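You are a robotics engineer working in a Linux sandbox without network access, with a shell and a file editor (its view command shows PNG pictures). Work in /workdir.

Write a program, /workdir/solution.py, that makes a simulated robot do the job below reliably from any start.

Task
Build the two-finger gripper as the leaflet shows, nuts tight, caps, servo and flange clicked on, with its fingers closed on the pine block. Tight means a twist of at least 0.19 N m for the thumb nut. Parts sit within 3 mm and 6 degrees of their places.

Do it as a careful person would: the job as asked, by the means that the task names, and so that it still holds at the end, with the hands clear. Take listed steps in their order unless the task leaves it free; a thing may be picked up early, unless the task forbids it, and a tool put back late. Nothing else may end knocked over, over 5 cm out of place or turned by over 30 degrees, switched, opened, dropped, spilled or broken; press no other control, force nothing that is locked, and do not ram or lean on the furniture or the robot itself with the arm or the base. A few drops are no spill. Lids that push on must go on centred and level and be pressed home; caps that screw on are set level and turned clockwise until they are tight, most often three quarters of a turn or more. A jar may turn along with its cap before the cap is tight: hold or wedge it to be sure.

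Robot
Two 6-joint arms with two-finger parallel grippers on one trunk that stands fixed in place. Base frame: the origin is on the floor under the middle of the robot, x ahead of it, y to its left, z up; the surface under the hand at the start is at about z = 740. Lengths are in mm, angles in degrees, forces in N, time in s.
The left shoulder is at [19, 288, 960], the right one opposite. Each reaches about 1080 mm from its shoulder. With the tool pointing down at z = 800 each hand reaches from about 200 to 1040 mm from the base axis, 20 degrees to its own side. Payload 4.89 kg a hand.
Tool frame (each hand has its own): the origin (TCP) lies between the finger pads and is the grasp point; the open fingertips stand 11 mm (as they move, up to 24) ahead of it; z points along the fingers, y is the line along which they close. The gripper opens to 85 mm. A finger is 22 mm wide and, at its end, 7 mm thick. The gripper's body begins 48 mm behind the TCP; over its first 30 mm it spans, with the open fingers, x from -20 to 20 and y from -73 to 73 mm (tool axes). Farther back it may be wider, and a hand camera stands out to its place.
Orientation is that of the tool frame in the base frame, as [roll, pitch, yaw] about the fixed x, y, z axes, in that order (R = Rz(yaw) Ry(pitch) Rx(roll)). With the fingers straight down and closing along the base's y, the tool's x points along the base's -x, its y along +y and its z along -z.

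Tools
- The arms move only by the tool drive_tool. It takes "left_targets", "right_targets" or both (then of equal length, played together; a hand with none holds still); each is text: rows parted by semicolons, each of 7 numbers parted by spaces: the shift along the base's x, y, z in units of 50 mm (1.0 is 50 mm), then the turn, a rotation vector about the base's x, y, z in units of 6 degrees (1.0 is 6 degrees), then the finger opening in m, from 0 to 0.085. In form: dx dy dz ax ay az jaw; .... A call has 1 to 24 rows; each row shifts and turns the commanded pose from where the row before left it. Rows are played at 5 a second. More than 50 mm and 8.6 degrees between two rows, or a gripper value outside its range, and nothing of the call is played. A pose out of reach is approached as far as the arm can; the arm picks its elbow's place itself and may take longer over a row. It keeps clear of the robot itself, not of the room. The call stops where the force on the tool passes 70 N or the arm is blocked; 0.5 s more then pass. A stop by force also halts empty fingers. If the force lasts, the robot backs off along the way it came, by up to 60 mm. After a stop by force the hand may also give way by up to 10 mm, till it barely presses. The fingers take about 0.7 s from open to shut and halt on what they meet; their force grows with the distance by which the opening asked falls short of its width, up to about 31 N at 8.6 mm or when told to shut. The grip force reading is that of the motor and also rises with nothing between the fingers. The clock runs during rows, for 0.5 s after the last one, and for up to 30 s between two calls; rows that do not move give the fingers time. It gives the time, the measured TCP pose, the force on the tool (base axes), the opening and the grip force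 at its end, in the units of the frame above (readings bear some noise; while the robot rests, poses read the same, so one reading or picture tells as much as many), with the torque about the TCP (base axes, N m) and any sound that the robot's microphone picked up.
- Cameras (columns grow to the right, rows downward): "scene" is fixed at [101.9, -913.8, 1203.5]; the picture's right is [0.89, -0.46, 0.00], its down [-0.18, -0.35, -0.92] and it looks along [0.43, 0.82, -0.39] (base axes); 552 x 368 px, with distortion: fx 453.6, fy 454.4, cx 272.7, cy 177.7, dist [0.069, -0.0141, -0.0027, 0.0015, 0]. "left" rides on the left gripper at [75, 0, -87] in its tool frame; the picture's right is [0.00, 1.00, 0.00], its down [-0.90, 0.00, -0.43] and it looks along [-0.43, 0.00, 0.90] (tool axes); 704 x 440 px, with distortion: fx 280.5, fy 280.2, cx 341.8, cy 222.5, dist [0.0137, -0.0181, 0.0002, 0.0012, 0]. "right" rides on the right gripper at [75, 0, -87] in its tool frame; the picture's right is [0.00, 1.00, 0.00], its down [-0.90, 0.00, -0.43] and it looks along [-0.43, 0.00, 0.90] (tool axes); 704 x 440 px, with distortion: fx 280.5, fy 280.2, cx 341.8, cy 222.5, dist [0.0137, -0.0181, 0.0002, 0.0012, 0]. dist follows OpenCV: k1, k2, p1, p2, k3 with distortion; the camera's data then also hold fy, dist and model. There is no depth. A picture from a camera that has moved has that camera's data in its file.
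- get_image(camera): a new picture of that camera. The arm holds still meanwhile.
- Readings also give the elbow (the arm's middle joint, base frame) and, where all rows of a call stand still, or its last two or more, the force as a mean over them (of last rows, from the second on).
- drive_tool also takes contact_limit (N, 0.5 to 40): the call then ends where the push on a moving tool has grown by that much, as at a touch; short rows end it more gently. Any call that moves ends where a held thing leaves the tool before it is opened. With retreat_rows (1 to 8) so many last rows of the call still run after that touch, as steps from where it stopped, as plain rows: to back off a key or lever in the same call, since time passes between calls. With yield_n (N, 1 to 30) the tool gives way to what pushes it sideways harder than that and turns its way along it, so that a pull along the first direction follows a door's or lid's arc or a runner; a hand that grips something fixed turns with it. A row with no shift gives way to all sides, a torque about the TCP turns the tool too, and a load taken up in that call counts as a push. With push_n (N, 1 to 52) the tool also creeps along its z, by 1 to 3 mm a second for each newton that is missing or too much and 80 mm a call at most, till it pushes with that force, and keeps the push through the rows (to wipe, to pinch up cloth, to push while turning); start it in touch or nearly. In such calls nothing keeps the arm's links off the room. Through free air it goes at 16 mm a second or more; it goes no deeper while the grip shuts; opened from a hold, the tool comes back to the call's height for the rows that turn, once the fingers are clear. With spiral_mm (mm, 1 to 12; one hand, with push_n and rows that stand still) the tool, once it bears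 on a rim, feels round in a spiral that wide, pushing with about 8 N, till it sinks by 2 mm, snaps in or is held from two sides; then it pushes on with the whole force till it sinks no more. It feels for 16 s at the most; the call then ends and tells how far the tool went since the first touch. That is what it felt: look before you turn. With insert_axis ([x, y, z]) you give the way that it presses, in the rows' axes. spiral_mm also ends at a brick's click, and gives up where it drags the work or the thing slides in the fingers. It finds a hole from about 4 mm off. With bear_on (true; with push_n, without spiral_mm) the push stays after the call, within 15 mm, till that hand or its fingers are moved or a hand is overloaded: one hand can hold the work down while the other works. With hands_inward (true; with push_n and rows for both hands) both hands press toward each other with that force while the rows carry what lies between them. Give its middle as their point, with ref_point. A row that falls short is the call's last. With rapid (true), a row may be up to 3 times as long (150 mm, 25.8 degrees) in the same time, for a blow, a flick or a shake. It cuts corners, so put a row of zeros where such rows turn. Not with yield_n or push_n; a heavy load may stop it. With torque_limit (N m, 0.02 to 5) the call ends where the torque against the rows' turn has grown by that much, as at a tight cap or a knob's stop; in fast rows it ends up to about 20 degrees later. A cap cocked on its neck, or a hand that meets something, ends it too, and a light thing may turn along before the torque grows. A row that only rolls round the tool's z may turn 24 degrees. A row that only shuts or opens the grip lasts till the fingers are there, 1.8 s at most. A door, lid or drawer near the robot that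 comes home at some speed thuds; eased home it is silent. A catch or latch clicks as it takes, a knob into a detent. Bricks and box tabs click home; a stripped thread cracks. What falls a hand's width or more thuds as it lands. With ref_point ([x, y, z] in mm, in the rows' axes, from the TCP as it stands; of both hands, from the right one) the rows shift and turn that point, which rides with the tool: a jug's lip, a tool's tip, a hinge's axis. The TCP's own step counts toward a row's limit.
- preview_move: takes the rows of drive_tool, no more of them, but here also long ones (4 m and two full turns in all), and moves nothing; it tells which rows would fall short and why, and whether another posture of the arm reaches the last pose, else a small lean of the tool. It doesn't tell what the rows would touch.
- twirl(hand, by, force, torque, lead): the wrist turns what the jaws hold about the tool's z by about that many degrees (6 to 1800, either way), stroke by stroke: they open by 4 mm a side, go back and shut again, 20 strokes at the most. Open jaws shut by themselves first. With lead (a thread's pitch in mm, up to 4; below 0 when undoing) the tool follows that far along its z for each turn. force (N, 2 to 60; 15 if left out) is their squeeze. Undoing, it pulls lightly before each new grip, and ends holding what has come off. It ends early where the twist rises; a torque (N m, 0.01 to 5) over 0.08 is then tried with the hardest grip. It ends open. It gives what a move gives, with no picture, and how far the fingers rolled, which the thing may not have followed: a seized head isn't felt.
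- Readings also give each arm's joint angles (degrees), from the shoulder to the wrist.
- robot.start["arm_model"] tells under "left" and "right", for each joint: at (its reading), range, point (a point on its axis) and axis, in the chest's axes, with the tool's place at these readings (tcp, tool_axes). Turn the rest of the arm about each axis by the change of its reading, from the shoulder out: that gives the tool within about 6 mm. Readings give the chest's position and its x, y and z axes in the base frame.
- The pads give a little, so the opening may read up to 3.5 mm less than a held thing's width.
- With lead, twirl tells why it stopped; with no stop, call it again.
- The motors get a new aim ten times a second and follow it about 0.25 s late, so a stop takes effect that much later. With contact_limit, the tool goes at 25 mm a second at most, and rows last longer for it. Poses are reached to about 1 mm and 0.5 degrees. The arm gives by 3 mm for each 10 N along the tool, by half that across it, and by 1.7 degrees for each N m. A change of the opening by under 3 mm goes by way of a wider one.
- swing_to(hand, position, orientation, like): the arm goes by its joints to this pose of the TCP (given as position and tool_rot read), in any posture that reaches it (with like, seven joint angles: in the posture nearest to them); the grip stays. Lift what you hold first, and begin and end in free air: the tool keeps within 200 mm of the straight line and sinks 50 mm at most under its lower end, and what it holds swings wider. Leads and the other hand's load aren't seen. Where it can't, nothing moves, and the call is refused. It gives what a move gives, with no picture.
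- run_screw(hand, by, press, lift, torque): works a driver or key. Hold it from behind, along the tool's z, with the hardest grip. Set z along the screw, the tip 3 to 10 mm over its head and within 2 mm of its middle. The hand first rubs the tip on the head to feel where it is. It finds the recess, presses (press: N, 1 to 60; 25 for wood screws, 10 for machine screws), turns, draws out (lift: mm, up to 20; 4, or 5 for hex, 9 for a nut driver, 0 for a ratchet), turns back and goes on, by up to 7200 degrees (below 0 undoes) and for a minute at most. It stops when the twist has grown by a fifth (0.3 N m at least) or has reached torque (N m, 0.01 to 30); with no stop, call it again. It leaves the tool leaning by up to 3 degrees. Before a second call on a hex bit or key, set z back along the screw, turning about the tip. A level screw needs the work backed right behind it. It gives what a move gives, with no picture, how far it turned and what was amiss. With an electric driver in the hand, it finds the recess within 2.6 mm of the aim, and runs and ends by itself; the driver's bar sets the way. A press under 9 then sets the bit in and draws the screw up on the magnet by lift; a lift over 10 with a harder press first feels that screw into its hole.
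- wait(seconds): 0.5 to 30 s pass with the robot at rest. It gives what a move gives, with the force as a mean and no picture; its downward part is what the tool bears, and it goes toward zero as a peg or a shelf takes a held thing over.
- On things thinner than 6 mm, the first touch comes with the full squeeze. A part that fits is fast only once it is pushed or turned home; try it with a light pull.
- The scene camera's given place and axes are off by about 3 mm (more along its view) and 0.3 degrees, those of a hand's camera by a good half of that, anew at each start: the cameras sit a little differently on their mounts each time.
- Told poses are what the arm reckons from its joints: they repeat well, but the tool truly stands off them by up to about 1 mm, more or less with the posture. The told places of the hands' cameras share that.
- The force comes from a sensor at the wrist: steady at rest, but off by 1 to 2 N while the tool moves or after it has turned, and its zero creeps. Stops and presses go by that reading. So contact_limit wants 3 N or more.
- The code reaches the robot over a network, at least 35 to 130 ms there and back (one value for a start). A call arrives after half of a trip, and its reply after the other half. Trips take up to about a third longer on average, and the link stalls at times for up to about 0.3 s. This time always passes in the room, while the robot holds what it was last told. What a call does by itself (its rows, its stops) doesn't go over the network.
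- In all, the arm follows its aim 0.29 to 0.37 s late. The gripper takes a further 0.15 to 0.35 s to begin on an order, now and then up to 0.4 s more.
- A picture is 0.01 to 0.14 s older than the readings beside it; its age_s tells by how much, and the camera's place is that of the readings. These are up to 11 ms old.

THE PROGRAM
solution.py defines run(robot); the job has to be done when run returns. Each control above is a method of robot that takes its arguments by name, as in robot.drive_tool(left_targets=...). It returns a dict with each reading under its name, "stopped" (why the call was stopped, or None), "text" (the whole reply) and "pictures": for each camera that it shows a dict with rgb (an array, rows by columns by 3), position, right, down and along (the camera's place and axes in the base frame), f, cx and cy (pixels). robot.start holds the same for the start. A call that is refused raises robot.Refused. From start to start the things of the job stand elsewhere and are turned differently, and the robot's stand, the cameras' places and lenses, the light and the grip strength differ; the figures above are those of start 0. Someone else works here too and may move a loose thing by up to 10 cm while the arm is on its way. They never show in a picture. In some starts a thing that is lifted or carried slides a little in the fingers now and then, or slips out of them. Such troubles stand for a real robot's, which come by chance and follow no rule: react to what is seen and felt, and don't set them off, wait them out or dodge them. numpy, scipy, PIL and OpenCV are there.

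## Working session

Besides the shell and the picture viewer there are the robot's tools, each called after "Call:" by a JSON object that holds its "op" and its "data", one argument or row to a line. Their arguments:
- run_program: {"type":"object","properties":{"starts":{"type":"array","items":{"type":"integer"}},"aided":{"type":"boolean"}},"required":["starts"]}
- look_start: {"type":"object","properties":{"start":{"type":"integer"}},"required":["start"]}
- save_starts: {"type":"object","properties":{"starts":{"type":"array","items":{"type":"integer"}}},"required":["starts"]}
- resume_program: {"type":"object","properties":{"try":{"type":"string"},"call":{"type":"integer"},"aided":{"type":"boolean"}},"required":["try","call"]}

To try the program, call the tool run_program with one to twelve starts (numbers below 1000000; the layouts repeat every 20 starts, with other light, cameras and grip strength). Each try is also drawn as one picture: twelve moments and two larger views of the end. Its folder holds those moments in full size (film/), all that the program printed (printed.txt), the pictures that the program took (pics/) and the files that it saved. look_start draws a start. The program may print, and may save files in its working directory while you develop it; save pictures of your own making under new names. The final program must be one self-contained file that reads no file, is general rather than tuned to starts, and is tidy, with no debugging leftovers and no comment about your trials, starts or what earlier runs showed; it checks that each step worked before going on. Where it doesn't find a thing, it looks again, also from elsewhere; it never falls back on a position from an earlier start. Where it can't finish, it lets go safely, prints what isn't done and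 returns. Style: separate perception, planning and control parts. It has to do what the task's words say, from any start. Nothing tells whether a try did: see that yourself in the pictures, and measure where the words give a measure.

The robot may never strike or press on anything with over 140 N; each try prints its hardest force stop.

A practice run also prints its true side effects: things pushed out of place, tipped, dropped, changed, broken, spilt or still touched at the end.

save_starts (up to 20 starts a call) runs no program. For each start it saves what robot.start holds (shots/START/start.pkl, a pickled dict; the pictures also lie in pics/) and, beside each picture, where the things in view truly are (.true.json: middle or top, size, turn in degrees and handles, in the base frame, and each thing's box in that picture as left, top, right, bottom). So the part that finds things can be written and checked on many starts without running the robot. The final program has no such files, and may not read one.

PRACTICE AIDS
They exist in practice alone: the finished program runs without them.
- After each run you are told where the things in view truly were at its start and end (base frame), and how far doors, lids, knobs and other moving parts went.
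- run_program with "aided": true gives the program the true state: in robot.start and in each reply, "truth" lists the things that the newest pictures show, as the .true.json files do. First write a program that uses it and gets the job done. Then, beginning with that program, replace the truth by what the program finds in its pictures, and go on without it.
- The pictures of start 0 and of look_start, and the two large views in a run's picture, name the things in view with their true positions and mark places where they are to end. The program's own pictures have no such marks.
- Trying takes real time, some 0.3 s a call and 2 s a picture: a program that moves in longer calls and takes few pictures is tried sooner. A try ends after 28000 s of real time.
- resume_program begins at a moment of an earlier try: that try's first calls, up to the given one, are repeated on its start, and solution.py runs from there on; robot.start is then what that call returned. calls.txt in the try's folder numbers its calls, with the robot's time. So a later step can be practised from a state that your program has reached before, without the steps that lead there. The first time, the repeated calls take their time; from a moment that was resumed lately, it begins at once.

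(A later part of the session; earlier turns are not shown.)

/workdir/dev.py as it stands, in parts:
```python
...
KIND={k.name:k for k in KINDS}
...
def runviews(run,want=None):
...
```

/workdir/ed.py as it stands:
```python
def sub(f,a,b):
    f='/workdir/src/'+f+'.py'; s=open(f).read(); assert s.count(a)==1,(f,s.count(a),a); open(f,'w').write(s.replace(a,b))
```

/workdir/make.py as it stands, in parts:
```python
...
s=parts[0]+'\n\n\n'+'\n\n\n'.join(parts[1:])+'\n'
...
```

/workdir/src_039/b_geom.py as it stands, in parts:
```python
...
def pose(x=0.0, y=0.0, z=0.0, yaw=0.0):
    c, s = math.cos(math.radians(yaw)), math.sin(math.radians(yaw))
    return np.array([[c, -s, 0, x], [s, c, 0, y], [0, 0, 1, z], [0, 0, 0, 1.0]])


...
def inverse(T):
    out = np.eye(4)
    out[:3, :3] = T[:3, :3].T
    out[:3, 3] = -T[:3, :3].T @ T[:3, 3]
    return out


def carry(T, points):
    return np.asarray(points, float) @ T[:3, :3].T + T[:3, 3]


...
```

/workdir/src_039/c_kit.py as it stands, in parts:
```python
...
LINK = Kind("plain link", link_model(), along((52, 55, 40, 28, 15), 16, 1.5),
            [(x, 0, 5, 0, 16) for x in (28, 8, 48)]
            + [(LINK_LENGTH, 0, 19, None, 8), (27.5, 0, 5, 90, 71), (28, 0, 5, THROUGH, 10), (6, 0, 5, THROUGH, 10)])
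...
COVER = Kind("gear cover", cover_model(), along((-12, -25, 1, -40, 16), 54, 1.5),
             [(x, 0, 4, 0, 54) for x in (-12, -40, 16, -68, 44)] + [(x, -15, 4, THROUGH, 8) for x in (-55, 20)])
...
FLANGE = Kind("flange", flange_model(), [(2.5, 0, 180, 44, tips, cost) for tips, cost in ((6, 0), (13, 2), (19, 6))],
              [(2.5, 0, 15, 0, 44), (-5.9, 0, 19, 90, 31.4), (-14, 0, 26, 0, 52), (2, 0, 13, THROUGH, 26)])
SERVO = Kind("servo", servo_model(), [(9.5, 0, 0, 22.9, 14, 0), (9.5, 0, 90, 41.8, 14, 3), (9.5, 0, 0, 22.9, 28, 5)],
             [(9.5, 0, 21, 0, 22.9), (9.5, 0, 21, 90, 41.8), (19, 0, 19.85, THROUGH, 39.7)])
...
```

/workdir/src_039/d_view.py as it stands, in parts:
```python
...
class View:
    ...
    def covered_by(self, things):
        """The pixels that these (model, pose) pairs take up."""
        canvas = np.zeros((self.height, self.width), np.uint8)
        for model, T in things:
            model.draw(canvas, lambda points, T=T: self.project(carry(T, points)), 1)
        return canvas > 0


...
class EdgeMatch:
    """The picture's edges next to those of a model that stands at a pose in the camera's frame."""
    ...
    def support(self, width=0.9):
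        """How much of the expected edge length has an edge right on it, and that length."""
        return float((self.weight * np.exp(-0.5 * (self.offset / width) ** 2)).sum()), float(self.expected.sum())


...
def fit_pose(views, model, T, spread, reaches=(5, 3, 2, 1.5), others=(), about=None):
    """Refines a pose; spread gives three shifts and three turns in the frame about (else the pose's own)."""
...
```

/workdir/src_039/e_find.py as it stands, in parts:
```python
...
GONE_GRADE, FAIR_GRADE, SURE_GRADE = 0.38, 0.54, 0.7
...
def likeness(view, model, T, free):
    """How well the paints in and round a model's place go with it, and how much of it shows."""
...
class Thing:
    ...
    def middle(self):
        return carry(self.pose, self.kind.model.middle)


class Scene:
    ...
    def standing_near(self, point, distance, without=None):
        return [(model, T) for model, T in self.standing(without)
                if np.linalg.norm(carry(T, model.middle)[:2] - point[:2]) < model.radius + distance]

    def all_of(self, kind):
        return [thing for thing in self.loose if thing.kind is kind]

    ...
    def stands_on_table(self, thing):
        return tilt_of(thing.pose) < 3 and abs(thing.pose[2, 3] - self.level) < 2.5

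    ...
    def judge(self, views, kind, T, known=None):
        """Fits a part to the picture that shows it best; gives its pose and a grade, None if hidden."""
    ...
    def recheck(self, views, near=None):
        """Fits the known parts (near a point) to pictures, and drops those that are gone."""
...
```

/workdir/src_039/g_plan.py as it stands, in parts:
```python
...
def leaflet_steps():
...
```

```bash
cd /workdir && cat dev.py src/z_dev.py t42.py t43.py; export OMP_NUM_THREADS=1; python t15.py 039_start143 40 41
```

```text
import sys,pickle,glob,time,json
for f in sorted(glob.glob('/workdir/src/[a-y]_*.py')): exec(compile(open(f).read(),f,'exec'))
from devlib import loadlog,sheet
from PIL import Image
np.set_printoptions(precision=2,suppress=True,linewidth=200)
def oldview(p):
    H=np.eye(4); H[:3,:3]=p['R']; H[:3,3]=p['tcp']; H=H@TOOL_TO_HAND
    T=np.eye(4); u,_,vt=np.linalg.svd(np.column_stack([p['right'],p['down'],p['along']])); T[:3,:3]=u@vt; T[:3,3]=p['position']
    v=View(p,T,H,p['opening']); v.side=p['hand']; v.tag=p['tag']; return v
def survey(s):
    V=[oldview(p) for p in loadlog(f'{"007" if s<10 else "008"}_start{s}')]
    for h in ('left','right'):
        t=np.median([v.table_tint() for v in V if v.side==h],0)
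        for v in V:
            if v.side==h: v.sort_paints(t)
    return V
def overlay(v,items,size=500,full=False,gamma=.7):
    ms=[EdgeMatch(v,m,inverse(v.place)@T,2,[(a,inverse(v.place)@b) for a,b in o]) for m,T,o in items]
    uv=np.vstack([m.uv for m in ms])
    if len(uv)==0: return np.zeros((size,size,3),np.uint8)
    c=(uv.max(0)+uv.min(0))/2; r=np.ptp(uv,axis=0).max()/2+10; dim=np.array([size,size]); s=size/2/r
    if full: c=np.array([352,220.]); s=size/704; dim=np.array([size,int(440*s)])
    im=cv2.warpAffine(v.rgb,np.array([[s,0,dim[0]/2-s*c[0]],[0,s,dim[1]/2-s*c[1]]]),tuple(int(d) for d in dim),flags=cv2.INTER_CUBIC)
    im=(255*(im/255.)**gamma).astype(np.uint8)
    for m in ms:
        for p,o,st in zip(m.uv,m.offset,m.strength):
            q=(p-c)*s+dim/2; cv2.circle(im,(int(q[0]*8),int(q[1]*8)),6,(0,255,255) if abs(o)<.7 and st>.3 else (255,0,255),-1,cv2.LINE_AA,3)
    return im
KIND={k.name:k for k in KINDS}
def _obj(cls,d):
    o=cls.__new__(cls); o.__dict__.update(d)
    if 'kind' in d: o.kind=KIND[d['kind']]
    return o
def cached(s):
    S=_obj(Scene,pickle.load(open(f'/workdir/tmp/scene{s}.pkl','rb'))); S.loose=[Thing(KIND[n],T) for n,T in S.loose]; return S
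def load_scene(d):
    s=_obj(Scene,d); s.loose=[_obj(Thing,t) for t in s.loose]; s.mounted={n:_obj(Thing,t) for n,t in s.mounted.items()}
    return s
def runviews(run,want=None):
    f=open(f'/workdir/runs/{run}/views.pkl','rb'); out=[]
    while True:
        try: p=pickle.load(f)
        except EOFError: return out
        if want and not want(p): out.append(None); continue
        p['rgb']=cv2.imdecode(np.frombuffer(p['png'],np.uint8),1)
        v=View(p,p['place'],p['hand'],p['opening']); v.meta=p; st=p['state']
        t=st['arms'][p['side']]['tint']
        if t is not None: v.sort_paints(t)
        v.scene=st['scene'] and load_scene(st['scene']); v.load=st['load']
        out.append(v)
def six(T): return np.append(T[:3,3],turn_of(T))
# ---- development tail (not part of the final program)
import pickle, time, traceback, base64, zlib, sys
np.set_printoptions(precision=2, suppress=True, linewidth=220)
class Dev:
    f = None; views = []; calls = CALL0; step = ''; b = None; t0 = time.time()
def dlog(*a):
    if Dev.f is None: Dev.f = open('trace.txt', 'w')
    print(*a, file=Dev.f, flush=True)
def six(T): return np.append(T[:3, 3], turn_of(T))
def dump_state(b):
    s = b.scene
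    return dict(arm=b.arm.side, load=b.arm.load and {**b.arm.load.__dict__, 'kind': b.arm.load.kind.name},
                arms={k: {x: y for x, y in a.__dict__.items() if x not in ('link', 'reach', 'load')} for k, a in b.arms.items()},
                extra={k: v for k, v in b.__dict__.items() if k not in ('link', 'arms', 'arm', 'scene', 'load', 'lost')},
                scene=s and {**s.__dict__, 'loose': [{**t.__dict__, 'kind': t.kind.name} for t in s.loose],
                             'mounted': {n: {**t.__dict__, 'kind': t.kind.name} for n, t in s.mounted.items()}})
def _obj(cls, d):
    o = cls.__new__(cls); o.__dict__.update(d)
    if 'kind' in d: o.kind = {k.name: k for k in KINDS}[d['kind']]
    return o
def load_scene(d):
    s = _obj(Scene, d); s.loose = [_obj(Thing, t) for t in s.loose]; s.mounted = {n: _obj(Thing, t) for n, t in s.mounted.items()}
    return s
class Tap:
    def __init__(s, robot): s.robot = robot; s.start = robot.start; s.Refused = robot.Refused
    def __getattr__(s, name):
        def call(**k):
            r = getattr(s.robot, name)(**k); Dev.calls += 1
            if name == 'get_image':
                Dev.pic = r['pictures'][k['camera']]; return r
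            if name == 'preview_move':
                if 'fall short' in r['text']: dlog('  ', Dev.calls, 'PREVIEW', r['text'][:150], 'has readings' if 'left_position' in r else '')
                return r
            h = k.get('hand') or ('left' if 'left_targets' in k else 'right' if 'right_targets' in k else Dev.b.arm.side)
            o = {a: b for a, b in k.items() if 'targets' not in a and a != 'hand'}; cmd = ''
            if h + '_targets' in k:
                rows = np.array([x.split() for x in k[h + '_targets'].split(';')], float)
                cmd = f"n{len(rows)} d{rows[:, :3].sum(0) * 50} w{rows[:, 3:6].sum(0) * 6} j{rows[-1, 6] * 1000:.1f}"
            if h + '_position' not in r:
                dlog('  ', Dev.calls, name, r.get('text')); return r
            known = [x for x in r if x.startswith(('left_', 'right_', 'chest')) or x in ('text', 'time_s', 'stopped', 'pictures', 'truth')]
            more = {x: r[x] for x in r if x not in known}
            txt = [l for l in r['text'].split('\n') if not l.startswith(('left_', 'right_', 'chest', 'time_s')) and 'joints allow' not in l]
            T = twist(r[h + '_position']); T[:3, :3] = Rotation.from_euler('xyz', r[h + '_tool_rot'], degrees=True).as_matrix(); T = T @ TOOL_TO_HAND
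            dlog('  ', Dev.calls, f"t{r['time_s']}", h[0], name if name != 'drive_tool' else '', cmd, o or '', '->', T[:3, 3], f"y{yaw_of(T):.1f}", 'F', r[h + '_ft_force'],
                 'M', r[h + '_moment'], 'o', r[h + '_opening'], r[h + '_gripper_force'], 'STOP' if r['stopped'] else '', ' | '.join(txt).replace('the commanded pose now lies on the row\'s line, as far along as the tool got', ''))
            return r
        return call
def wrap_fn(owner, name, show):
    g = owner[name] if isinstance(owner, dict) else getattr(owner, name)
    def h(*a, **k):
        r = g(*a, **k); show(r, *a, **k); return r
    if isinstance(owner, dict): owner[name] = h
    else: setattr(owner, name, h)
def _look(v, arm):
    p = {k: Dev.pic[k] for k in ('f', 'fy', 'cx', 'cy', 'dist')}
    p.update(png=cv2.imencode('.png', v.rgb)[1].tobytes(), place=v.place, hand=v.hand, opening=v.opening, side=arm.side, step=Dev.step, call=Dev.calls, state=dump_state(Dev.b),
             caller=[sys._getframe(k).f_code.co_name for k in (2, 3, 4, 5)])
    with open('views.pkl', 'ab') as f: pickle.dump(p, f)
    dlog('  ', Dev.calls, 'LOOK', len(Dev.views), p['caller']); Dev.views.append(0)
def hook():
    G = globals()
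    wrap_fn(Arm, 'look', _look)
    wrap_fn(G, 'calibrate', lambda r, *a: dlog('CAL', six(r[0]), six(r[1]), f'{r[2]:.2f}'))
    wrap_fn(G, 'fit_bed', lambda r, v, s, *a: dlog(' bed', six(inverse(pose(*v.hand[:2, 3], s.level)) @ r[0] @ inverse(s.bed) @ pose(*v.hand[:2, 3], s.level)), f'{r[1]:.2f}'))
    wrap_fn(G, 'fit_mounted', lambda r, v, s, b, n, *a, **k: dlog(' mounted', n, r[0][:3, 3], f'{yaw_of(r[0]):.2f}', 'was', s.mounted[n].pose[:3, 3], f'{yaw_of(s.mounted[n].pose):.2f}', f'{r[1]:.2f}'))
    show_held = lambda tag, r, v, h: dlog(tag, six(pose(z=tip_reach(v.opening) - 4) @ r[0] @ inverse(h) @ pose(z=4 - tip_reach(v.opening))), f'{r[1]:.2f}')
    wrap_fn(G, 'fit_held', lambda r, v, k, h, *a, **kw: a or show_held(' held', r, v, h))
    wrap_fn(G, 'follow_held', lambda r, v, k, h: show_held(' followed', r, v, h))
    wrap_fn(G, 'fit_swing', lambda r, v, b, m, n, a: dlog(' swing', n[0], len(n), f'{a[0]:.1f} -> {r:.1f}'))
    wrap_fn(Hunt, 'best', lambda r, h: dlog(' hunt', h.kind.name, 'site', h.site, '->', r[1].middle, 'bed', carry(inverse(Dev.b.scene.bed), r[1].middle), f'tilt {tilt_of(r[1].pose):.0f} low {lowest_point(r[1].pose, h.kind) - h.level:.1f} grade {r[0]:.2f}'))
    wrap_fn(Handler, 'choose', lambda r, *a, **k: r and dlog(' pick', r.side, r.thing.middle, f'yaw {yaw_of(r.hand):.0f} tilt {tilt_of(r.hand):.0f} cost {r.cost:.1f} gap {r.gap} pinch', r.grasp.pinch[:3, 3], f'{yaw_of(r.grasp.pinch):.0f}', '' if r.direct else 'RELAY'))
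    wrap_fn(Arm, 'settle', lambda r, arm, goal, *a, **k: dlog(' settled', (goal - arm.pose)[:3, 3], turn_of(goal @ inverse(arm.pose))))
    wrap_fn(Builder, 'line_up', lambda r, b, *a, **k: dlog(' goal', r[:3, 3] - b.arm.offset, f'{yaw_of(r):.2f} tilt {tilt_of(r):.2f}'))
    wrap_fn(Builder, 'inspect_finger', lambda r, b, c, *a: dlog(' finger', c, np.array(r)))
    init = Trouble.__init__
    def tinit(self, *a): dlog('TROUBLE', Dev.calls, *a); init(self, *a)
    Trouble.__init__ = tinit
    build = Builder.build
    def stepwise(self, steps):
        for step in steps:
            if step.name in self.scene.mounted: continue
            Dev.step = step.name
            with open('states.pkl', 'ab') as f: pickle.dump((step.name, Dev.calls, dump_state(self)), f)
            if step.name == STOP_AT: raise SystemExit
            dlog('STEP', step.name, 'call', Dev.calls, f'real {time.time() - Dev.t0:.0f} cpu {time.process_time():.0f}')
            build(self, [step])
        Dev.step = 'end'
        with open('states.pkl', 'ab') as f: pickle.dump(('end', Dev.calls, dump_state(self)), f)
        dlog('STEP end call', Dev.calls)
    Builder.build = stepwise
    binit = Builder.__init__
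    def newinit(self, robot):
        Dev.b = self
        if not STATE: return binit(self, robot)
        d = pickle.loads(zlib.decompress(base64.b64decode(STATE)))
        self.link = Link(robot); self.arms = {}; self.lost = []
        for k, a in d['arms'].items():
            self.arms[k] = _obj(Arm, a); self.arms[k].load = None; self.arms[k].link = self.link; self.arms[k].reach = Reach((60, 420 if k == 'left' else -420))
        self.arm = self.arms[d['arm']]; self.scene = load_scene(d['scene']); self.arm.load = d['load'] and _obj(Load, d['load']); self.__dict__.update(d['extra'])
        Builder.prepare = lambda self: None
    Builder.__init__ = newinit
plain_run = run
def run(robot):
    hook()
    try: (EXPERIMENT or plain_run)(Tap(robot))
    except SystemExit: pass
    except Exception:
        dlog(traceback.format_exc()); print(traceback.format_exc()[-900:])
    print('calls', Dev.calls, 'step', Dev.step, f'real {time.time() - Dev.t0:.0f}')
EXPERIMENT = None
from dev import *
import multiprocessing as mp
steps={s.name:s for s in leaflet_steps()}
def one(run):
    V=runviews(run,lambda p:'approach' in p['caller'][:2] or p['caller'][0]=='take'); out=[]
    for k,v in enumerate(V):
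        if v is None or v.meta['caller'][1]!='approach' or v.meta['step'] not in steps: continue
        S=v.scene; kind=steps[v.meta['step']].kind
        things=S.all_of(kind)
        if not things: continue
        tgt=carry(v.hand,(0,0,-75)); th=min(things,key=lambda t:np.linalg.norm(t.middle-tgt))
        model,middle=kind.model,th.middle
        beside=S.standing_near(middle,model.radius+130,th); free=v.free&~v.covered_by(beside)
        vis=likeness(v,model,th.pose,free)[1]
        spread=(5,5,0,0,0,8 if kind.period or tilt_of(th.pose)>20 else 0)
        T,sup=fit_pose([v],model,th.pose,spread,others=beside,about=pose(*middle)); lk=likeness(v,model,T,free)[0]
        nxt=V[k+1] if k+1<len(V) else None
        hs=None
        tr=open(f'runs/{run}/trace.txt').read().split('\n')
        if nxt is not None and nxt.meta['caller'][0]=='take':
            i=next(i for i,l in enumerate(tr) if f'LOOK {k+1} ' in l); hs=float(tr[i+1].split()[-1])
        out.append((run,k,kind.name,vis,lk,sup,hs,tilt_of(th.pose),np.linalg.norm(carry(T,model.middle)-middle)))
    return out
runs=[r.split('/')[-1] for r in sorted(glob.glob('runs/03[0467]_start*'))]
with mp.Pool(2) as P: R=sum(P.map(one,runs),[])
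pickle.dump(R,open('tmp/grades.pkl','wb')); print(len(R))
from dev import *
import multiprocessing as mp
steps={s.name:s for s in leaflet_steps()}
def one(run):
    V=runviews(run,lambda p:p['caller'][0]=='take' or 'line_up' in p['caller'][:2] or p['caller'][1]=='approach'); out=[]
    for k,v in enumerate(V[:-1]):
        if v is None or v.meta['caller'][0]!='take': continue
        n=V[k+1]
        if n is None or not n.load or 'line_up' not in n.meta['caller'][:2]: continue
        kind=KIND[n.load['kind']]; held=n.load['held']; row=[]
        for d in (0,8,-8,20,-20,50,-50):
            h,s=fit_held(v,kind,pose(d)@held)
            row.append((s,likeness(v,kind.model,v.hand@h,v.free)[0],np.linalg.norm((h-held)[:3,3])))
        out.append((run,k,kind.name,np.array(row)))
    return out
runs=[r.split('/')[-1] for r in sorted(glob.glob('runs/03[0467]_start*'))]
with mp.Pool(2) as P: R=sum(P.map(one,runs),[])
pickle.dump(R,open('tmp/takes.pkl','wb')); print(len(R))
for name in KIND:
    A=np.array([r[3] for r in R if r[2]==name])
    if len(A): print(f'{name:15}',len(A),'valid sup',np.sort(A[:,0,0])[:4],'lk',np.sort(A[:,0,1])[:4],'| shifted sup med',np.median(A[:,1:,0],0),'lk',np.median(A[:,1:,1],0))
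```

View /workdir/tmp/a.png

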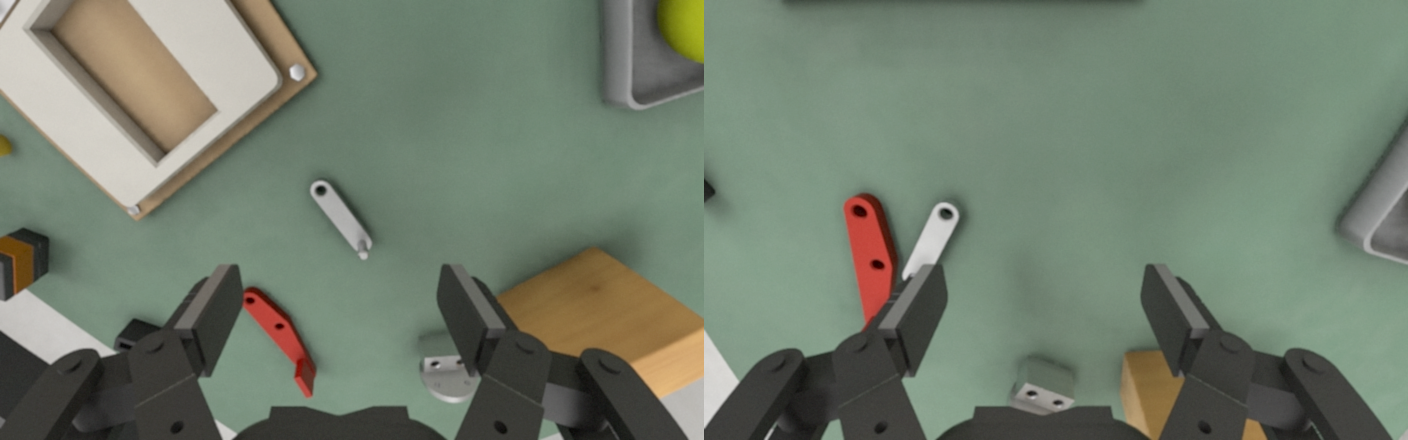

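```bash
cd /workdir && export OMP_NUM_THREADS=1 && cat > t44.py <<'EOF'
from dev import *
import multiprocessing as mp
steps={s.name:s for s in leaflet_steps()}
def one(run):
    V=runviews(run,lambda p:p['caller'][1]=='approach' and p['step'] in steps and steps[p['step']].kind in (LINK,COVER,SERVO,FLANGE)); out=[]
    for k,v in enumerate(V):
        if v is None: continue
        S=v.scene; kind=steps[v.meta['step']].kind
        things=S.all_of(kind)
        if not things: continue
        tgt=carry(v.hand,(0,0,-75)); th=min(things,key=lambda t:np.linalg.norm(t.middle-tgt))
        if not S.stands_on_table(th): continue
        m=kind.model.middle
        T,g=S.judge([v],kind,th.pose,th)
        if g is None or g<GONE_GRADE: continue
        T2,g2=S.judge([v],kind,T@pose(*m[:2],0,180)@pose(*-m[:2]),th)
        out.append((run,k,kind.name,g,g2 if g2 is not None else np.nan))
    return out
runs=[r.split('/')[-1] for r in sorted(glob.glob('runs/03[04679]_start*'))]
with mp.Pool(2) as P: R=sum(P.map(one,runs),[])
for name in KIND:
    A=[r for r in R if r[2]==name]
    if A:
        A.sort(key=lambda r:r[3]-r[4])
        print(name,len(A),'median',np.nanmedian([r[3]-r[4] for r in A]))
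        for r in A[:8]: print('   ',r[0],r[1],f'{r[3]:.2f} {r[4]:.2f}')
EOF
time python t44.py; python - <<'EOF'
import sys; sys.argv=['x']
exec(open('/workdir/dev.py').read())
print(LINK.model.middle, COVER.model.middle, SERVO.model.middle, FLANGE.model.middle)
EOF
```

```text
plain link 134 median 0.09524796955390064
    039_start143 42 0.75 0.85
    034_start98 28 0.84 0.80
    036_start118 28 0.83 0.78
    030_start78 28 0.86 0.80
    039_start138 29 0.88 0.82
    034_start91 40 0.84 0.77
    037_start124 28 0.84 0.77
    036_start117 28 0.82 0.75
gear cover 77 median 0.030185198021452142
    030_start82 42 0.72 0.72
    036_start117 60 0.66 0.64
    039_start143 148 0.70 0.69
    039_start147 36 0.68 0.66
    037_start126 52 0.74 0.72
    039_start139 43 0.70 0.68
    037_start131 48 0.69 0.67
    030_start79 36 0.71 0.69
flange 68 median 0.4722055563686286
    039_start139 55 0.42 0.14
    034_start99 48 0.47 0.14
    037_start133 49 0.63 0.25
    036_start113 48 0.65 0.26
    036_start119 48 0.63 0.23
    034_start93 48 0.65 0.25
    030_start83 54 0.79 0.38
    036_start123 54 0.81 0.39
servo 59 median 0.17177302528061922
    036_start118 66 0.74 0.62
    034_start90 52 0.81 0.68
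    034_start94 58 0.74 0.60
    039_start145 52 0.80 0.67
    037_start130 52 0.79 0.65
    036_start112 68 0.77 0.62
    030_start87 52 0.79 0.64
    037_start127 52 0.81 0.66
[27.5   0.   14.25] [-12.    0.    7.4] [ 9.5   0.   20.75] [-5.9  0.  26. ]
real	0m14.490s
user	0m22.141s
sys	0m3.238s
```

```bash
cd /workdir && cat src/f_lost.py src/i_work.py
```

```text
# ======================================================================================
# Perception: a part that has fallen and may lie any way, on the table or on other things
# ======================================================================================

class Sketch:
    """A few of a model's edge samples, the sharp ones rather than the flat, and points of its body."""

    def __init__(self, model, random, count=170):
        sharp = np.clip(1.5 * np.linalg.norm(model.n1 - model.n2, axis=1), 0.25, 1)
        sharp[(model.n1 == model.n2).all(1)] = 1
        chance = np.cumsum(sharp * model.as_outline)
        index = np.searchsorted(chance, (np.arange(count) + random.random(count)) * chance[-1] / count)
        self.points, self.tangents, self.n1, self.n2 = (np.float32(rows[index]) for rows in (
            model.points, model.tangents, model.n1, model.n2))
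        self.as_outline = np.float32(1 / sharp[index])
        self.as_crease = np.float32(self.as_outline * model.as_crease[index] / model.as_outline[index])
        cloud = random.uniform(model.low, model.high, (3000, 3))
        self.body = np.float32(cloud[model.holds(cloud)][:32])
        self.levers = np.sqrt(self.body.var(0).sum() - self.body.var(0))


class Traces:
    """What a picture shows that the known things don't explain: a model's paints, and edges."""

    def __init__(self, view, table, things, model):
        self.view = view
        labels = np.float32(np.where(table, 0, MIRROR))
        for k, (other, T) in enumerate(things):
            stencil = other.draw(np.zeros(labels.shape, np.uint8), lambda points, T=T: view.project(carry(T, points)))
            labels[stencil > 0] = 16.0 * k + stencil[stencil > 0]
        plain = cv2.morphologyEx(labels, cv2.MORPH_GRADIENT, np.ones((4, 4))) == 0
        colours = np.dstack(log_colours(cv2.GaussianBlur(view.rgb.astype(np.float32), (0, 0), 0.8))) * (1, 1, 0.3)
        for label in np.unique(labels):
            colours[labels == label] -= np.median(colours[labels == label], 0)
        strange = ramp(np.linalg.norm(colours, axis=2), 0.08, 0.25) * np.where(plain & (labels % 16 != MIRROR), 1, 0.2)
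        paint = np.max([view.paints[paint] for paint in model.paints], 0) * (0.4 + 0.6 * strange) - 0.5
        gx, gy = (cv2.Sobel(view.tones, cv2.CV_32F, *order, scale=1 / 8) for order in ((1, 0), (0, 1)))
        energy = (gx * gx + gy * gy).sum(2)
        ridge = (energy / (cv2.dilate(energy, np.ones((3, 3))) + 1e-6)) ** 2 * np.where(plain, 1, 0.3) / (energy + 0.12)
        layers = [paint, ridge * (gy * gy - gx * gx).sum(2), -2 * ridge * (gx * gy).sum(2)]
        self.layers = self.sharp = np.float32(np.dstack(layers) * view.free[..., None])

    def blur(self, width):
        """Spreads the traces over about that many pixels, each edge keeping its height."""
        self.layers = cv2.GaussianBlur(self.sharp, (0, 0), width) * np.float32((1, 1.5 * width, 1.5 * width))

    def _at(self, q):
        uv = np.float32(self.view.pixels(q))
        return cv2.remap(self.layers, uv[..., 0], uv[..., 1], cv2.INTER_LINEAR)

    def paint_at(self, points):
        return self._at(carry(inverse(self.view.place), points))[..., 0]

    def score(self, sketch, poses, with_edges):
        """How well the traces go with the sketched model at each of many poses."""
        T = np.float32(inverse(self.view.place) @ poses)
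        turn, shift = T[:, :3, :3].transpose(0, 2, 1), T[:, None, :3, 3]
        score = self._at(sketch.body @ turn + shift)[..., 0].mean(1)
        if with_edges:
            eye = -(shift @ T[:, :3, :3])[:, 0]
            a, b = (eye @ normal.T > (normal * sketch.points).sum(1) for normal in (sketch.n1, sketch.n2))
            weight = np.where(a != b, sketch.as_outline, sketch.as_crease * a)
            q, t = sketch.points @ turn + shift, sketch.tangents @ turn
            dx, dy = (t[..., k] - q[..., k] / np.maximum(q[..., 2], 1) * t[..., 2] for k in (0, 1))
            length, found = np.hypot(dx, dy) + 1e-3, self._at(q)
            met = ((dx * dx - dy * dy) * found[..., 1] + 2 * dx * dy * found[..., 2]) / length
            score += (weight * met).sum(1) / ((weight * length).sum(1) + 1e-3)
        return score


class Hunt:
    """Searches a patch of the scene for a part in any pose: many poses are tried, the best bettered."""

    RADIUS, CELL, HALF = 150.0, 2.0, 130
    FAIR, SURE = 0.42, 0.6

    def __init__(self, scene, views, kind, site):
        self.level, self.views, self.kind, self.site = scene.level, views, kind, np.array(site[:2], float)
        self.leaflet, self.random = scene.leaflet, np.random.default_rng(0)
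        self.beside = scene.standing_near(site, self.RADIUS + kind.model.radius + 60)
        self.sketch = Sketch(kind.model, self.random)
        self.faces = ConvexHull(kind.model.corners - self.sketch.body.mean(0)).equations
        self.traces = [Traces(view, scene.table_in(view), self.beside, kind.model) for view in views]
        self.heights = np.zeros((2 * self.HALF, 2 * self.HALF), np.uint8)
        for model, T in self.beside:
            for solid in model.solids if model is not LEAFLET else ():
                rings = [carry(T, solid.at_height(ring, solid.z1)) for ring in (solid.outline, *solid.holes)]
                layer = np.zeros_like(self.heights)
                for k, ring in enumerate(rings):
                    fill(layer, self._cells(ring), 0 if k else max(0.0, ring[:, 2].max() - self.level))
                self.heights = np.maximum(self.heights, layer)

    def _cells(self, points):
        return (points[..., :2] - self.site) / self.CELL + self.HALF

    def _resting_turns(self, count=2000):
        """Turns in which the part might have come to rest: upright, on a face of its hull, or leaning."""
        rays = self.random.normal(size=(count, 3))
        down = self.faces[(rays @ self.faces[:, :3].T / -self.faces[:, 3]).argmax(1), :3]
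        down[:count // 3] = -UP
        down += self.random.normal(0, 0.2, down.shape) * (self.random.random((count, 1)) < 0.4)
        return Rotation.from_euler("zy", np.column_stack([-np.arctan2(down[:, 1], down[:, 0]),
                                                          np.arctan2(np.hypot(down[:, 0], down[:, 1]), -down[:, 2])]))

    def _ground(self, points):
        """The height of what stands under each point."""
        at = np.clip(np.round(self._cells(points)).astype(int), 0, 2 * self.HALF - 1)
        return self.level + self.heights[at[..., 1], at[..., 0]]

    def _places(self, count):
        """Places of the patch, the thicker the more of the part's paint the pictures show over them."""
        xy = self.site + self.random.uniform(-self.RADIUS, self.RADIUS, (400, 500, 2))
        points = np.dstack([xy, self._ground(xy) + self.random.uniform(2, self.kind.model.high[2], xy.shape[:2])])
        chance = np.exp(6 * np.mean([traces.paint_at(points) for traces in self.traces], 0, float)).ravel()
        return self.random.choice(xy.reshape(-1, 2), count, p=chance / chance.sum())

    def _scattered(self, resting, places):
        """These turns at any yaw, each over one of the places and set down on what stands there."""
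        count = len(resting)
        turns = Rotation.from_euler("z", self.random.uniform(0, 2 * math.pi, (count, 1))) * resting
        poses = np.tile(np.eye(4), (count, 1, 1))
        poses[:, :3, :3] = turns.as_matrix()
        poses[:, :2, 3] = places - turns.apply(self.random.choice(self.sketch.body, count))[:, :2]
        feet = self.sketch.points[::6] @ poses[:, :3, :3].transpose(0, 2, 1) + poses[:, None, :3, 3]
        poses[:, 2, 3] = (self._ground(feet) - feet[..., 2]).max(1)
        return poses

    def _shaken(self, poses, size, copies):
        """Copies of each pose, all but the first shifted and turned a little."""
        shape, middle = (len(poses), copies, 6), self.kind.model.middle
        change = self.random.normal(0, size, shape) * (self.random.random(shape) < 0.5)
        change[:, 0] = 0
        turns = Rotation.from_rotvec(0.7 * change[..., 3:].reshape(-1, 3) / self.sketch.levers)
        nudges = np.tile(np.eye(4), (len(turns), 1, 1))
        nudges[:, :3, :3] = turns.as_matrix()
        nudges[:, :3, 3] = change[..., :3].reshape(-1, 3) + middle - turns.apply(middle)
        return poses.repeat(copies, 0) @ nudges

    def _blur(self, width):
        for traces in self.traces:
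            traces.blur(width)

    def _scores(self, poses, with_edges=True):
        scores = [np.mean([traces.score(self.sketch, batch, with_edges) for traces in self.traces], 0)
                  - (self._unlikeliness(batch) if with_edges else 0)
                  for batch in np.array_split(poses, 1 + len(poses) // 500)]
        return np.concatenate(scores)

    def _unlikeliness(self, poses):
        """A cost for poses that sink into the table, hang in the air, lean on nothing or stand inside the leaflet."""
        feet = self.sketch.points[::2] @ poses[:, :3, :3].transpose(0, 2, 1) + poses[:, None, :3, 3]
        ground = self._ground(feet)
        sunk, afloat = self.level - feet[..., 2].min(1), (feet[..., 2] - ground).min(1)
        lean = np.degrees(np.arccos((poses[:, 2, :3] @ -self.faces[:, :3].T).max(1).clip(-1, 1)))
        unpropped = (ground.max(1) == self.level) * (0.008 * (lean - 6).clip(0, 12) + 0.03 * (afloat - 2.5).clip(0, 3))
        inside = LEAFLET.holds(carry(inverse(self.leaflet), feet.mean(1)))
        return 0.12 * (sunk - 1.5).clip(0) + 0.01 * (afloat - 8).clip(0) + unpropped + 0.5 * inside

    def _best_apart(self, poses, scores, count, cell):
        """The best poses, of which no two are nearly alike."""
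        poses = poses[np.argsort(-scores)]
        marks = [poses[:, :3] @ np.append(self.kind.model.middle, 1), 12 * poses[:, :3, 2]]
        if self.kind.period == 360:
            marks.append(12 * poses[:, :3, 0])
        first = np.unique(np.round(np.hstack(marks) / cell), axis=0, return_index=True)[1]
        return poses[np.sort(first)[:count]]

    def _candidates(self):
        self._blur(3)
        resting = Rotation.concatenate([self._resting_turns() for _ in range(5)])
        batches = (self._scattered(resting, places) for places in np.split(self._places(50 * len(resting)), 50))
        poses = np.vstack([batch[np.argsort(-self._scores(batch, False))[:600]] for batch in batches])
        scores = self._scores(poses)
        for count, size in zip(np.geomspace(2000, 50, 26).astype(int), np.geomspace(4, 0.6, 26)):
            self._blur(1 + 0.6 * size)
            copies = 4 + 2500 // count
            poses = self._shaken(self._best_apart(poses, scores, count, 3), size, copies)
            scores = self._scores(poses).reshape(-1, copies)
            poses, scores = poses[scores.argmax(1) + copies * np.arange(len(scores))], scores.max(1)
        return self._best_apart(poses, scores, 8, 6)

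    def best(self):
        """A grade, and the part in its likeliest pose."""
        model = self.kind.model
        fits = [fit_pose(self.views, model, T, (2, 2, 2, 5, 5, 5), (3, 2, 1.5), self.beside, T @ twist(model.middle))
                for T in self._candidates()]
        poses, supports = (np.array(column) for column in zip(*fits))
        grades = np.sqrt(self._scores(poses).clip(0) * supports) - (0.5 - supports).clip(0)
        alike = [poses[grades.argmax()] @ twist(model.middle, turn) @ twist(-model.middle) for turn in self.kind.flips]
        return grades.max(), Thing(self.kind, min(alike, key=tilt_of))
# ======================================================================================
# Control: both arms at the table
# ======================================================================================

class Workplace:
    """Both arms and what they know of the table; arm is the one at work."""

    TABLE_GUESS, SURVEY_HEIGHT = 740.0, 320.0
    SURVEY_SPOTS = ((675, 170), (410, 170), (410, 520), (675, 520))

    def __init__(self, robot):
        self.link = Link(robot)
        self.arms = {side: Arm(self.link, side) for side in ("left", "right")}
        self.arm = self.arms["right"]
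        self.scene = None

    @property
    def reaches(self):
        return {side: arm.reach for side, arm in self.arms.items()}

    def way_to(self, goal, arm):
        return way(self.scene, arm.reach, arm.aim, goal, arm.boxes, arm.load is not None)

    def can_visit(self, side, goal):
        """Whether a hand can come along its fingers to a pose and leave it again; it is then the one at work."""
        arm, back = self.use(side), goal @ pose(z=65)
        path = self.way_to(back, arm)
        return arm.can_pass(path[::1 + len(path) // 16] + [path[-1], back, goal, back, raised(back, 70)])

    def travel(self, goal, stay_clear=False, arm=None):
        """Takes a hand over all things to the goal; with stay_clear it stops short where they are near."""
        arm = arm or self.arm
        if stay_clear:
            clear = max(clear_height(goal, arm.boxes, self.scene.obstacles(), 10), arm.reach.lowest(goal))
            goal = raised(goal, max(0.0, clear - goal[2, 3]))
        for attempt in range(3):
            if attempt == 2:
                arm.get_free()
            if arm.follow(self.way_to(goal, arm), goal, 24 if arm.load else 45):
                return
        raise Trouble(f"the {arm.side} hand didn't get where it was sent")

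    def park(self, arm):
        spot = arm.reach.base + (350, arm.reach.side * 270)
        goal = pose(*spot, self.scene.level + 300, arm.reach.heading(spot))
        if np.linalg.norm(goal[:3, 3] - arm.aim[:3, 3]) > 20:
            self.travel(goal, arm=arm)

    def use(self, side):
        for arm in self.arms.values():
            if arm.side != side:
                self.park(arm)
        self.arm = self.arms[side]
        return self.arm

    def look_from(self, goal):
        self.arm.jaw = WIDE_OPEN
        self.travel(goal, stay_clear=True)
        return self.arm.look()

    def look_down(self, x, y, height, yaw=0.0):
        """A picture from over a point, by the hand that gets there."""
        goal = pose(x, y, self.scene.level + height, yaw)
        if not (self.arm.reach.allows(goal) and y * self.arm.reach.side > -150):
            self.use("left" if y > 0 else "right")
        return self.look_from(goal)

    def look_round(self, point):
        """Pictures of a point from above and from three sides, set right by the bed where they show it."""
        point = np.append(point[:2], self.scene.level + 120)
        views = [self.look_down(min(max(point[0] + 10, 380), 780), point[1], 200)]
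        if self.arm.reach.stretch(pose(*point)) > 4 or self.arm.reach.radius(pose(*point)) < Reach.NEAREST:
            self.use(min(self.arms, key=lambda side: self.arms[side].reach.stretch(pose(*point))))
        reach = self.arm.reach
        turns = sorted((-120, 0, 120), reverse=reach.wrist_turn(self.arm.aim) > 0)
        views += [self.look_from(pose(*point, reach.heading(point) + turn) @ pose(-15)) for turn in turns]
        if np.linalg.norm(point[:2] - carry(self.scene.bed, BED.middle)[:2]) < BED.radius:
            for view in views:
                bed, support = fit_bed(view, self.scene)
                if support > 0.4:
                    view.place = self.scene.bed @ inverse(bed) @ view.place
        return views

    def prepare(self):
        """Looks over the table, gauges each hand and its camera at the bed, and finds the parts."""
        views = {arm: self.survey(arm) for arm in self.arms.values()}
        self.scene = Scene(sum(views.values(), []), self.TABLE_GUESS)
        beds = {}
        for arm in self.arms.values():
            self.use(arm.side)
            change, beds[arm] = self.gauge(arm)
            arm.mount = arm.mount @ change
            for view in views[arm]:
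                view.place = view.place @ change
        bed = beds[self.arm]
        for arm in self.arms.values():
            arm.offset = carry(bed, (20, 0, 0)) - carry(beds[arm], (20, 0, 0))
            arm.aim = twist(arm.offset) @ arm.aim
            for view in views[arm]:
                view.place, view.hand = twist(arm.offset) @ view.place, twist(arm.offset) @ view.hand
        self.scene = Scene(sum(views.values(), []), bed[2, 3])
        self.scene.bed = bed

    def survey(self, arm):
        height, views = self.TABLE_GUESS + self.SURVEY_HEIGHT, []
        arm.jaw = WIDE_OPEN
        arm.lift(height - arm.aim[2, 3], 45)
        for x, y in self.SURVEY_SPOTS:
            arm.go(pose(x, arm.reach.side * y, height))
            views.append(arm.look())
        arm.tint = np.median([view.table_tint() for view in views], 0)
        for view in views:
            view.sort_paints(arm.tint)
        return views

    def gauge(self, arm):
        """Touches the bed's plate for its height, then looks at it from four sides."""
        scene = self.scene
        spot = scene.bed @ pose(-45, -22, PLATE + tip_reach(0))
        spot = min((spot, spot @ pose(yaw=180)), key=lambda H: abs(arm.reach.wrist_turn(H)))
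        arm.jaw = 0.0
        self.travel(raised(spot, 45))
        if arm.lower(65, 4):
            raise Trouble("the bed wasn't felt where it was seen")
        arm.lift(3)
        arm.lower(8, 3.5, 1)
        bed = raised(scene.bed, arm.pose[2, 3] - spot[2, 3])
        arm.lift(45)
        views = []
        for turn, x in ((-125, 50), (-40, -30), (45, 60), (130, -20)):
            at = carry(bed, (x, 0, 85))
            views.append(self.look_from(pose(*at, arm.reach.heading(at) + turn)))
        change, bed, support = calibrate(views, bed, scene.standing()[2:])
        if support < 0.4:
            raise Trouble(f"the {arm.side} camera couldn't be gauged on the bed")
        return change, bed
```

```bash
cd /workdir && export OMP_NUM_THREADS=1 && cat > t45.py <<'EOF'
from dev import *
import multiprocessing as mp
steps={s.name:s for s in leaflet_steps()}
def one(run):
    V=runviews(run,lambda p:p['caller'][1]=='approach' and p['step'] in steps and steps[p['step']].kind in (LINK,COVER,SERVO)); out=[]
    for k,v in enumerate(V):
        if v is None: continue
        S=v.scene; kind=steps[v.meta['step']].kind
        things=S.all_of(kind)
        if not things: continue
        tgt=carry(v.hand,(0,0,-75)); th=min(things,key=lambda t:np.linalg.norm(t.middle-tgt))
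        if not S.stands_on_table(th): continue
        m=kind.model.middle
        F=pose(*m[:2],0,180)@pose(*-m[:2])
        T,g=S.judge([v],kind,th.pose,th)
        if g is None or g<GONE_GRADE: continue
        T2,g2=S.judge([v],kind,T@F,th)
        cam=inverse(v.place); hide=[(a,cam@b) for a,b in S.standing_near(th.middle,kind.model.radius+130,th)]
        def sup(T):
            a,b=EdgeMatch(v,kind.model,cam@T,2,hide).support(); return a/b
        out.append((run,k,kind.name,g-g2,sup(T)-sup(T@F),sup(T2@F)-sup(T2),sup(T)-sup(T2)))
    return out
runs=[r.split('/')[-1] for r in sorted(glob.glob('runs/03[045679]_start*')) if glob.glob(r+'/views.pkl')]
with mp.Pool(2) as P: R=sum(P.map(one,runs),[])
for name in KIND:
    A=[r for r in R if r[2]==name]
    if A:
        A.sort(key=lambda r:r[4])
        print(name,len(A),'median',np.nanmedian([r[3:] for r in A],0))
        for r in A[:8]: print('   ',r[0],r[1],np.array(r[3:])*100)
        print('  worst wrong->right', np.sort([r[5] for r in A])[:8]*100)
EOF
time python t45.py
```

```text
plain link 134 median [0.1  0.05 0.05 0.05]
    039_start143 42 [-9.6  -7.39 -7.36 -7.45]
    037_start129 28 [7.53 1.01 0.85 0.92]
    036_start112 28 [7.56 1.35 1.47 1.49]
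    036_start116 24 [7.51 1.36 1.39 1.41]
    036_start117 24 [7.9  1.55 1.54 1.57]
    037_start132 28 [7.92 1.66 1.48 1.57]
    039_start139 35 [8.32 1.97 1.78 1.64]
    030_start77 24 [8.42 2.27 2.27 2.17]
  worst wrong->right [-7.36  0.85  1.39  1.47  1.48  1.54  1.78  2.27]
gear cover 77 median [0.03 0.05 0.05 0.05]
    037_start126 52 [1.8  3.61 3.49 3.6 ]
    037_start131 48 [1.88 3.63 3.55 3.31]
    030_start78 36 [2.73 3.94 3.7  3.64]
    039_start143 50 [2.9  4.03 4.03 3.98]
    034_start89 43 [2.45 4.03 3.74 3.75]
    037_start130 36 [2.22 4.06 3.8  3.94]
    037_start129 36 [2.8  4.11 3.98 4.2 ]
    034_start91 48 [3.2  4.12 3.95 4.1 ]
  worst wrong->right [3.49 3.55 3.7  3.74 3.8  3.95 3.98 4.03]
servo 59 median [0.17 0.18 0.17 0.18]
    036_start123 72 [15.03 13.48 11.76 13.16]
    039_start140 58 [14.97 13.99 14.05 13.78]
    039_start146 52 [15.48 14.44 12.7  11.93]
    037_start127 52 [14.94 14.69 14.28 14.52]
    039_start142 88 [15.93 14.82 12.81 13.42]
    037_start126 68 [15.56 14.85 11.72 13.19]
    039_start145 52 [13.76 15.24 15.36 15.13]
    030_start87 52 [14.75 15.27 14.2  14.66]
  worst wrong->right [11.66 11.72 11.76 12.02 12.51 12.7  12.81 13.32]
real	0m12.070s
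user	0m20.087s
sys	0m1.362s
```

```bash
cd /workdir && export OMP_NUM_THREADS=1 && python - <<'EOF'
from ed import sub
sub('e_find','''    def strange_spots(self, view, kind):
''','''    def turn_right_way(self, view, thing):
        """Turns a part end for end if a close picture of it goes better with it so."""
        model = thing.kind.model
        beside = self.standing_near(thing.middle, model.radius + 130, thing)
        free = view.free & ~view.covered_by(beside)

        def grade(T):
            return likeness(view, model, T, free)[0] + fit_pose([view], model, T, np.ones(6), (), beside)[1]

        if thing.kind.period == 360 and self.stands_on_table(thing) and likeness(view, model, thing.pose, free)[1] > 0.7:
            thing.pose = max(thing.pose, thing.pose @ pose(*2 * model.middle[:2], 0, 180), key=grade)

    def strange_spots(self, view, kind):
''')
sub('j_handle','''            if pick.thing in scene.loose:
                closer''','''            if pick.thing in scene.loose:
                scene.turn_right_way(view, pick.thing)
                closer''')
EOF
cat > t46.py <<'EOF'
from dev import *
import multiprocessing as mp
steps={s.name:s for s in leaflet_steps()}
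def one(run):
    V=runviews(run,lambda p:p['caller'][1]=='approach' and p['step'] in steps and steps[p['step']].kind.period==360); out=[]
    for k,v in enumerate(V):
        if v is None: continue
        S=v.scene; kind=steps[v.meta['step']].kind
        things=S.all_of(kind)
        if not things: continue
        tgt=carry(v.hand,(0,0,-75)); th=min(things,key=lambda t:np.linalg.norm(t.middle-tgt))
        S.recheck([v],th.middle)
        if th not in S.loose: continue
        T=th.pose.copy(); m=th.middle
        S.turn_right_way(v,th); flipped=not np.allclose(T,th.pose)
        assert np.allclose(m,th.middle)
        th.pose=T@pose(*2*kind.model.middle[:2],0,180)
        S.turn_right_way(v,th); back=np.allclose(T,th.pose)
        out.append((run,k,kind.name,flipped,back,S.stands_on_table(th)))
    return out
runs=[r.split('/')[-1] for r in sorted(glob.glob('runs/03[045679]_start*')) if glob.glob(r+'/views.pkl')]
with mp.Pool(2) as P: R=sum(P.map(one,runs),[])
print(len(R),'flipped',[r for r in R if r[3]])
print('not back',[r for r in R if not r[4] and r[5]])
EOF
time python t46.py; cat make.py
```

```text
615 flipped [('039_start143', 42, 'plain link', True, False, np.True_)]
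not back [('030_start79', 57, 'flange', False, False, np.True_), ('039_start143', 42, 'plain link', True, False, np.True_)]
"""make.py [final] | [stop=NAME] [from=RUN:STEP] [exp=FILE]"""
import sys,glob,pickle,base64,zlib
A=dict(a.split('=',1) if '=' in a else (a,1) for a in sys.argv[1:])
parts=[open(f).read().strip('\n') for f in sorted(glob.glob('/workdir/src/[a-y]_*.py'))]
s=parts[0]+'\n\n\n'+'\n\n\n'.join(parts[1:])+'\n'
if 'final' not in A:
    state,call='',0
    if 'from' in A:
        run,step=A['from'].split(':'); f=open(f'/workdir/runs/{run}/states.pkl','rb')
        while True:
            n,call,d=pickle.load(f)
            if n==step: break
        state=base64.b64encode(zlib.compress(pickle.dumps(d))).decode(); print('resume',run,'call',call)
    s+=f'\n\nSTATE={state!r}\nCALL0={call}\nSTOP_AT={A.get("stop")!r}\n'+open('/workdir/src/z_dev.py').read()
    if 'exp' in A: s+=open(A['exp']).read()
open('/workdir/solution.py','w').write(s); compile(s,'s','exec'); print(len(s.split('\n')),'lines')
real	0m23.978s
user	0m43.040s
sys	0m1.182s
```

```bash
cd /workdir && python make.py final && awk 'length>120{print FILENAME": "FNR": "length}' solution.py; python -m pyflakes solution.py 2>&1 | head; python -m pycodestyle --max-line-length=120 solution.py 2>&1 | head; grep -n -i -E "debug|trial|earlier|TODO|open\(|pickle|truth|print\(" solution.py; head -20 solution.py
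```

```text
2559 lines
solution.py: 880: 121
python3.13: No module named pyflakes
python3.13: No module named pycodestyle
2553:        print(f"Stopped: {trouble}. Not done: {', '.join(left + ['closing the fingers'])}.")
2558:        print(f"The hands aren't clear: {trouble}.")
"""Builds the two-finger gripper kit on its test bed and closes it on the pine block.

The file has four parts: geometry (the kit's shapes), perception, planning and control.
Lengths are in mm, angles in degrees, forces in N. Poses are 4 x 4 matrices.
"""
import functools
import itertools
import math
import re

import cv2
import numpy as np
from scipy.spatial import ConvexHull
from scipy.spatial.transform import Rotation


# ======================================================================================
# Geometry
# ======================================================================================
```

```bash
cd /workdir && python - <<'EOF'
from ed import sub
sub('e_find','''        if thing.kind.period == 360 and self.stands_on_table(thing) and likeness(view, model, thing.pose, free)[1] > 0.7:
''','''        in_sight = likeness(view, model, thing.pose, free)[1] > 0.7
        if in_sight and thing.kind.period == 360 and self.stands_on_table(thing):
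''')
EOF
python make.py final && awk 'length>120{print FILENAME": "FNR": "length}' solution.py; rm -rf src_040; cp -r src src_040; cp solution.py tmp/final_040.py; export OMP_NUM_THREADS=1; python t46.py
```

```text
2560 lines
615 flipped [('039_start143', 42, 'plain link', True, False, np.True_)]
not back [('030_start79', 57, 'flange', False, False, np.True_), ('039_start143', 42, 'plain link', True, False, np.True_)]
```

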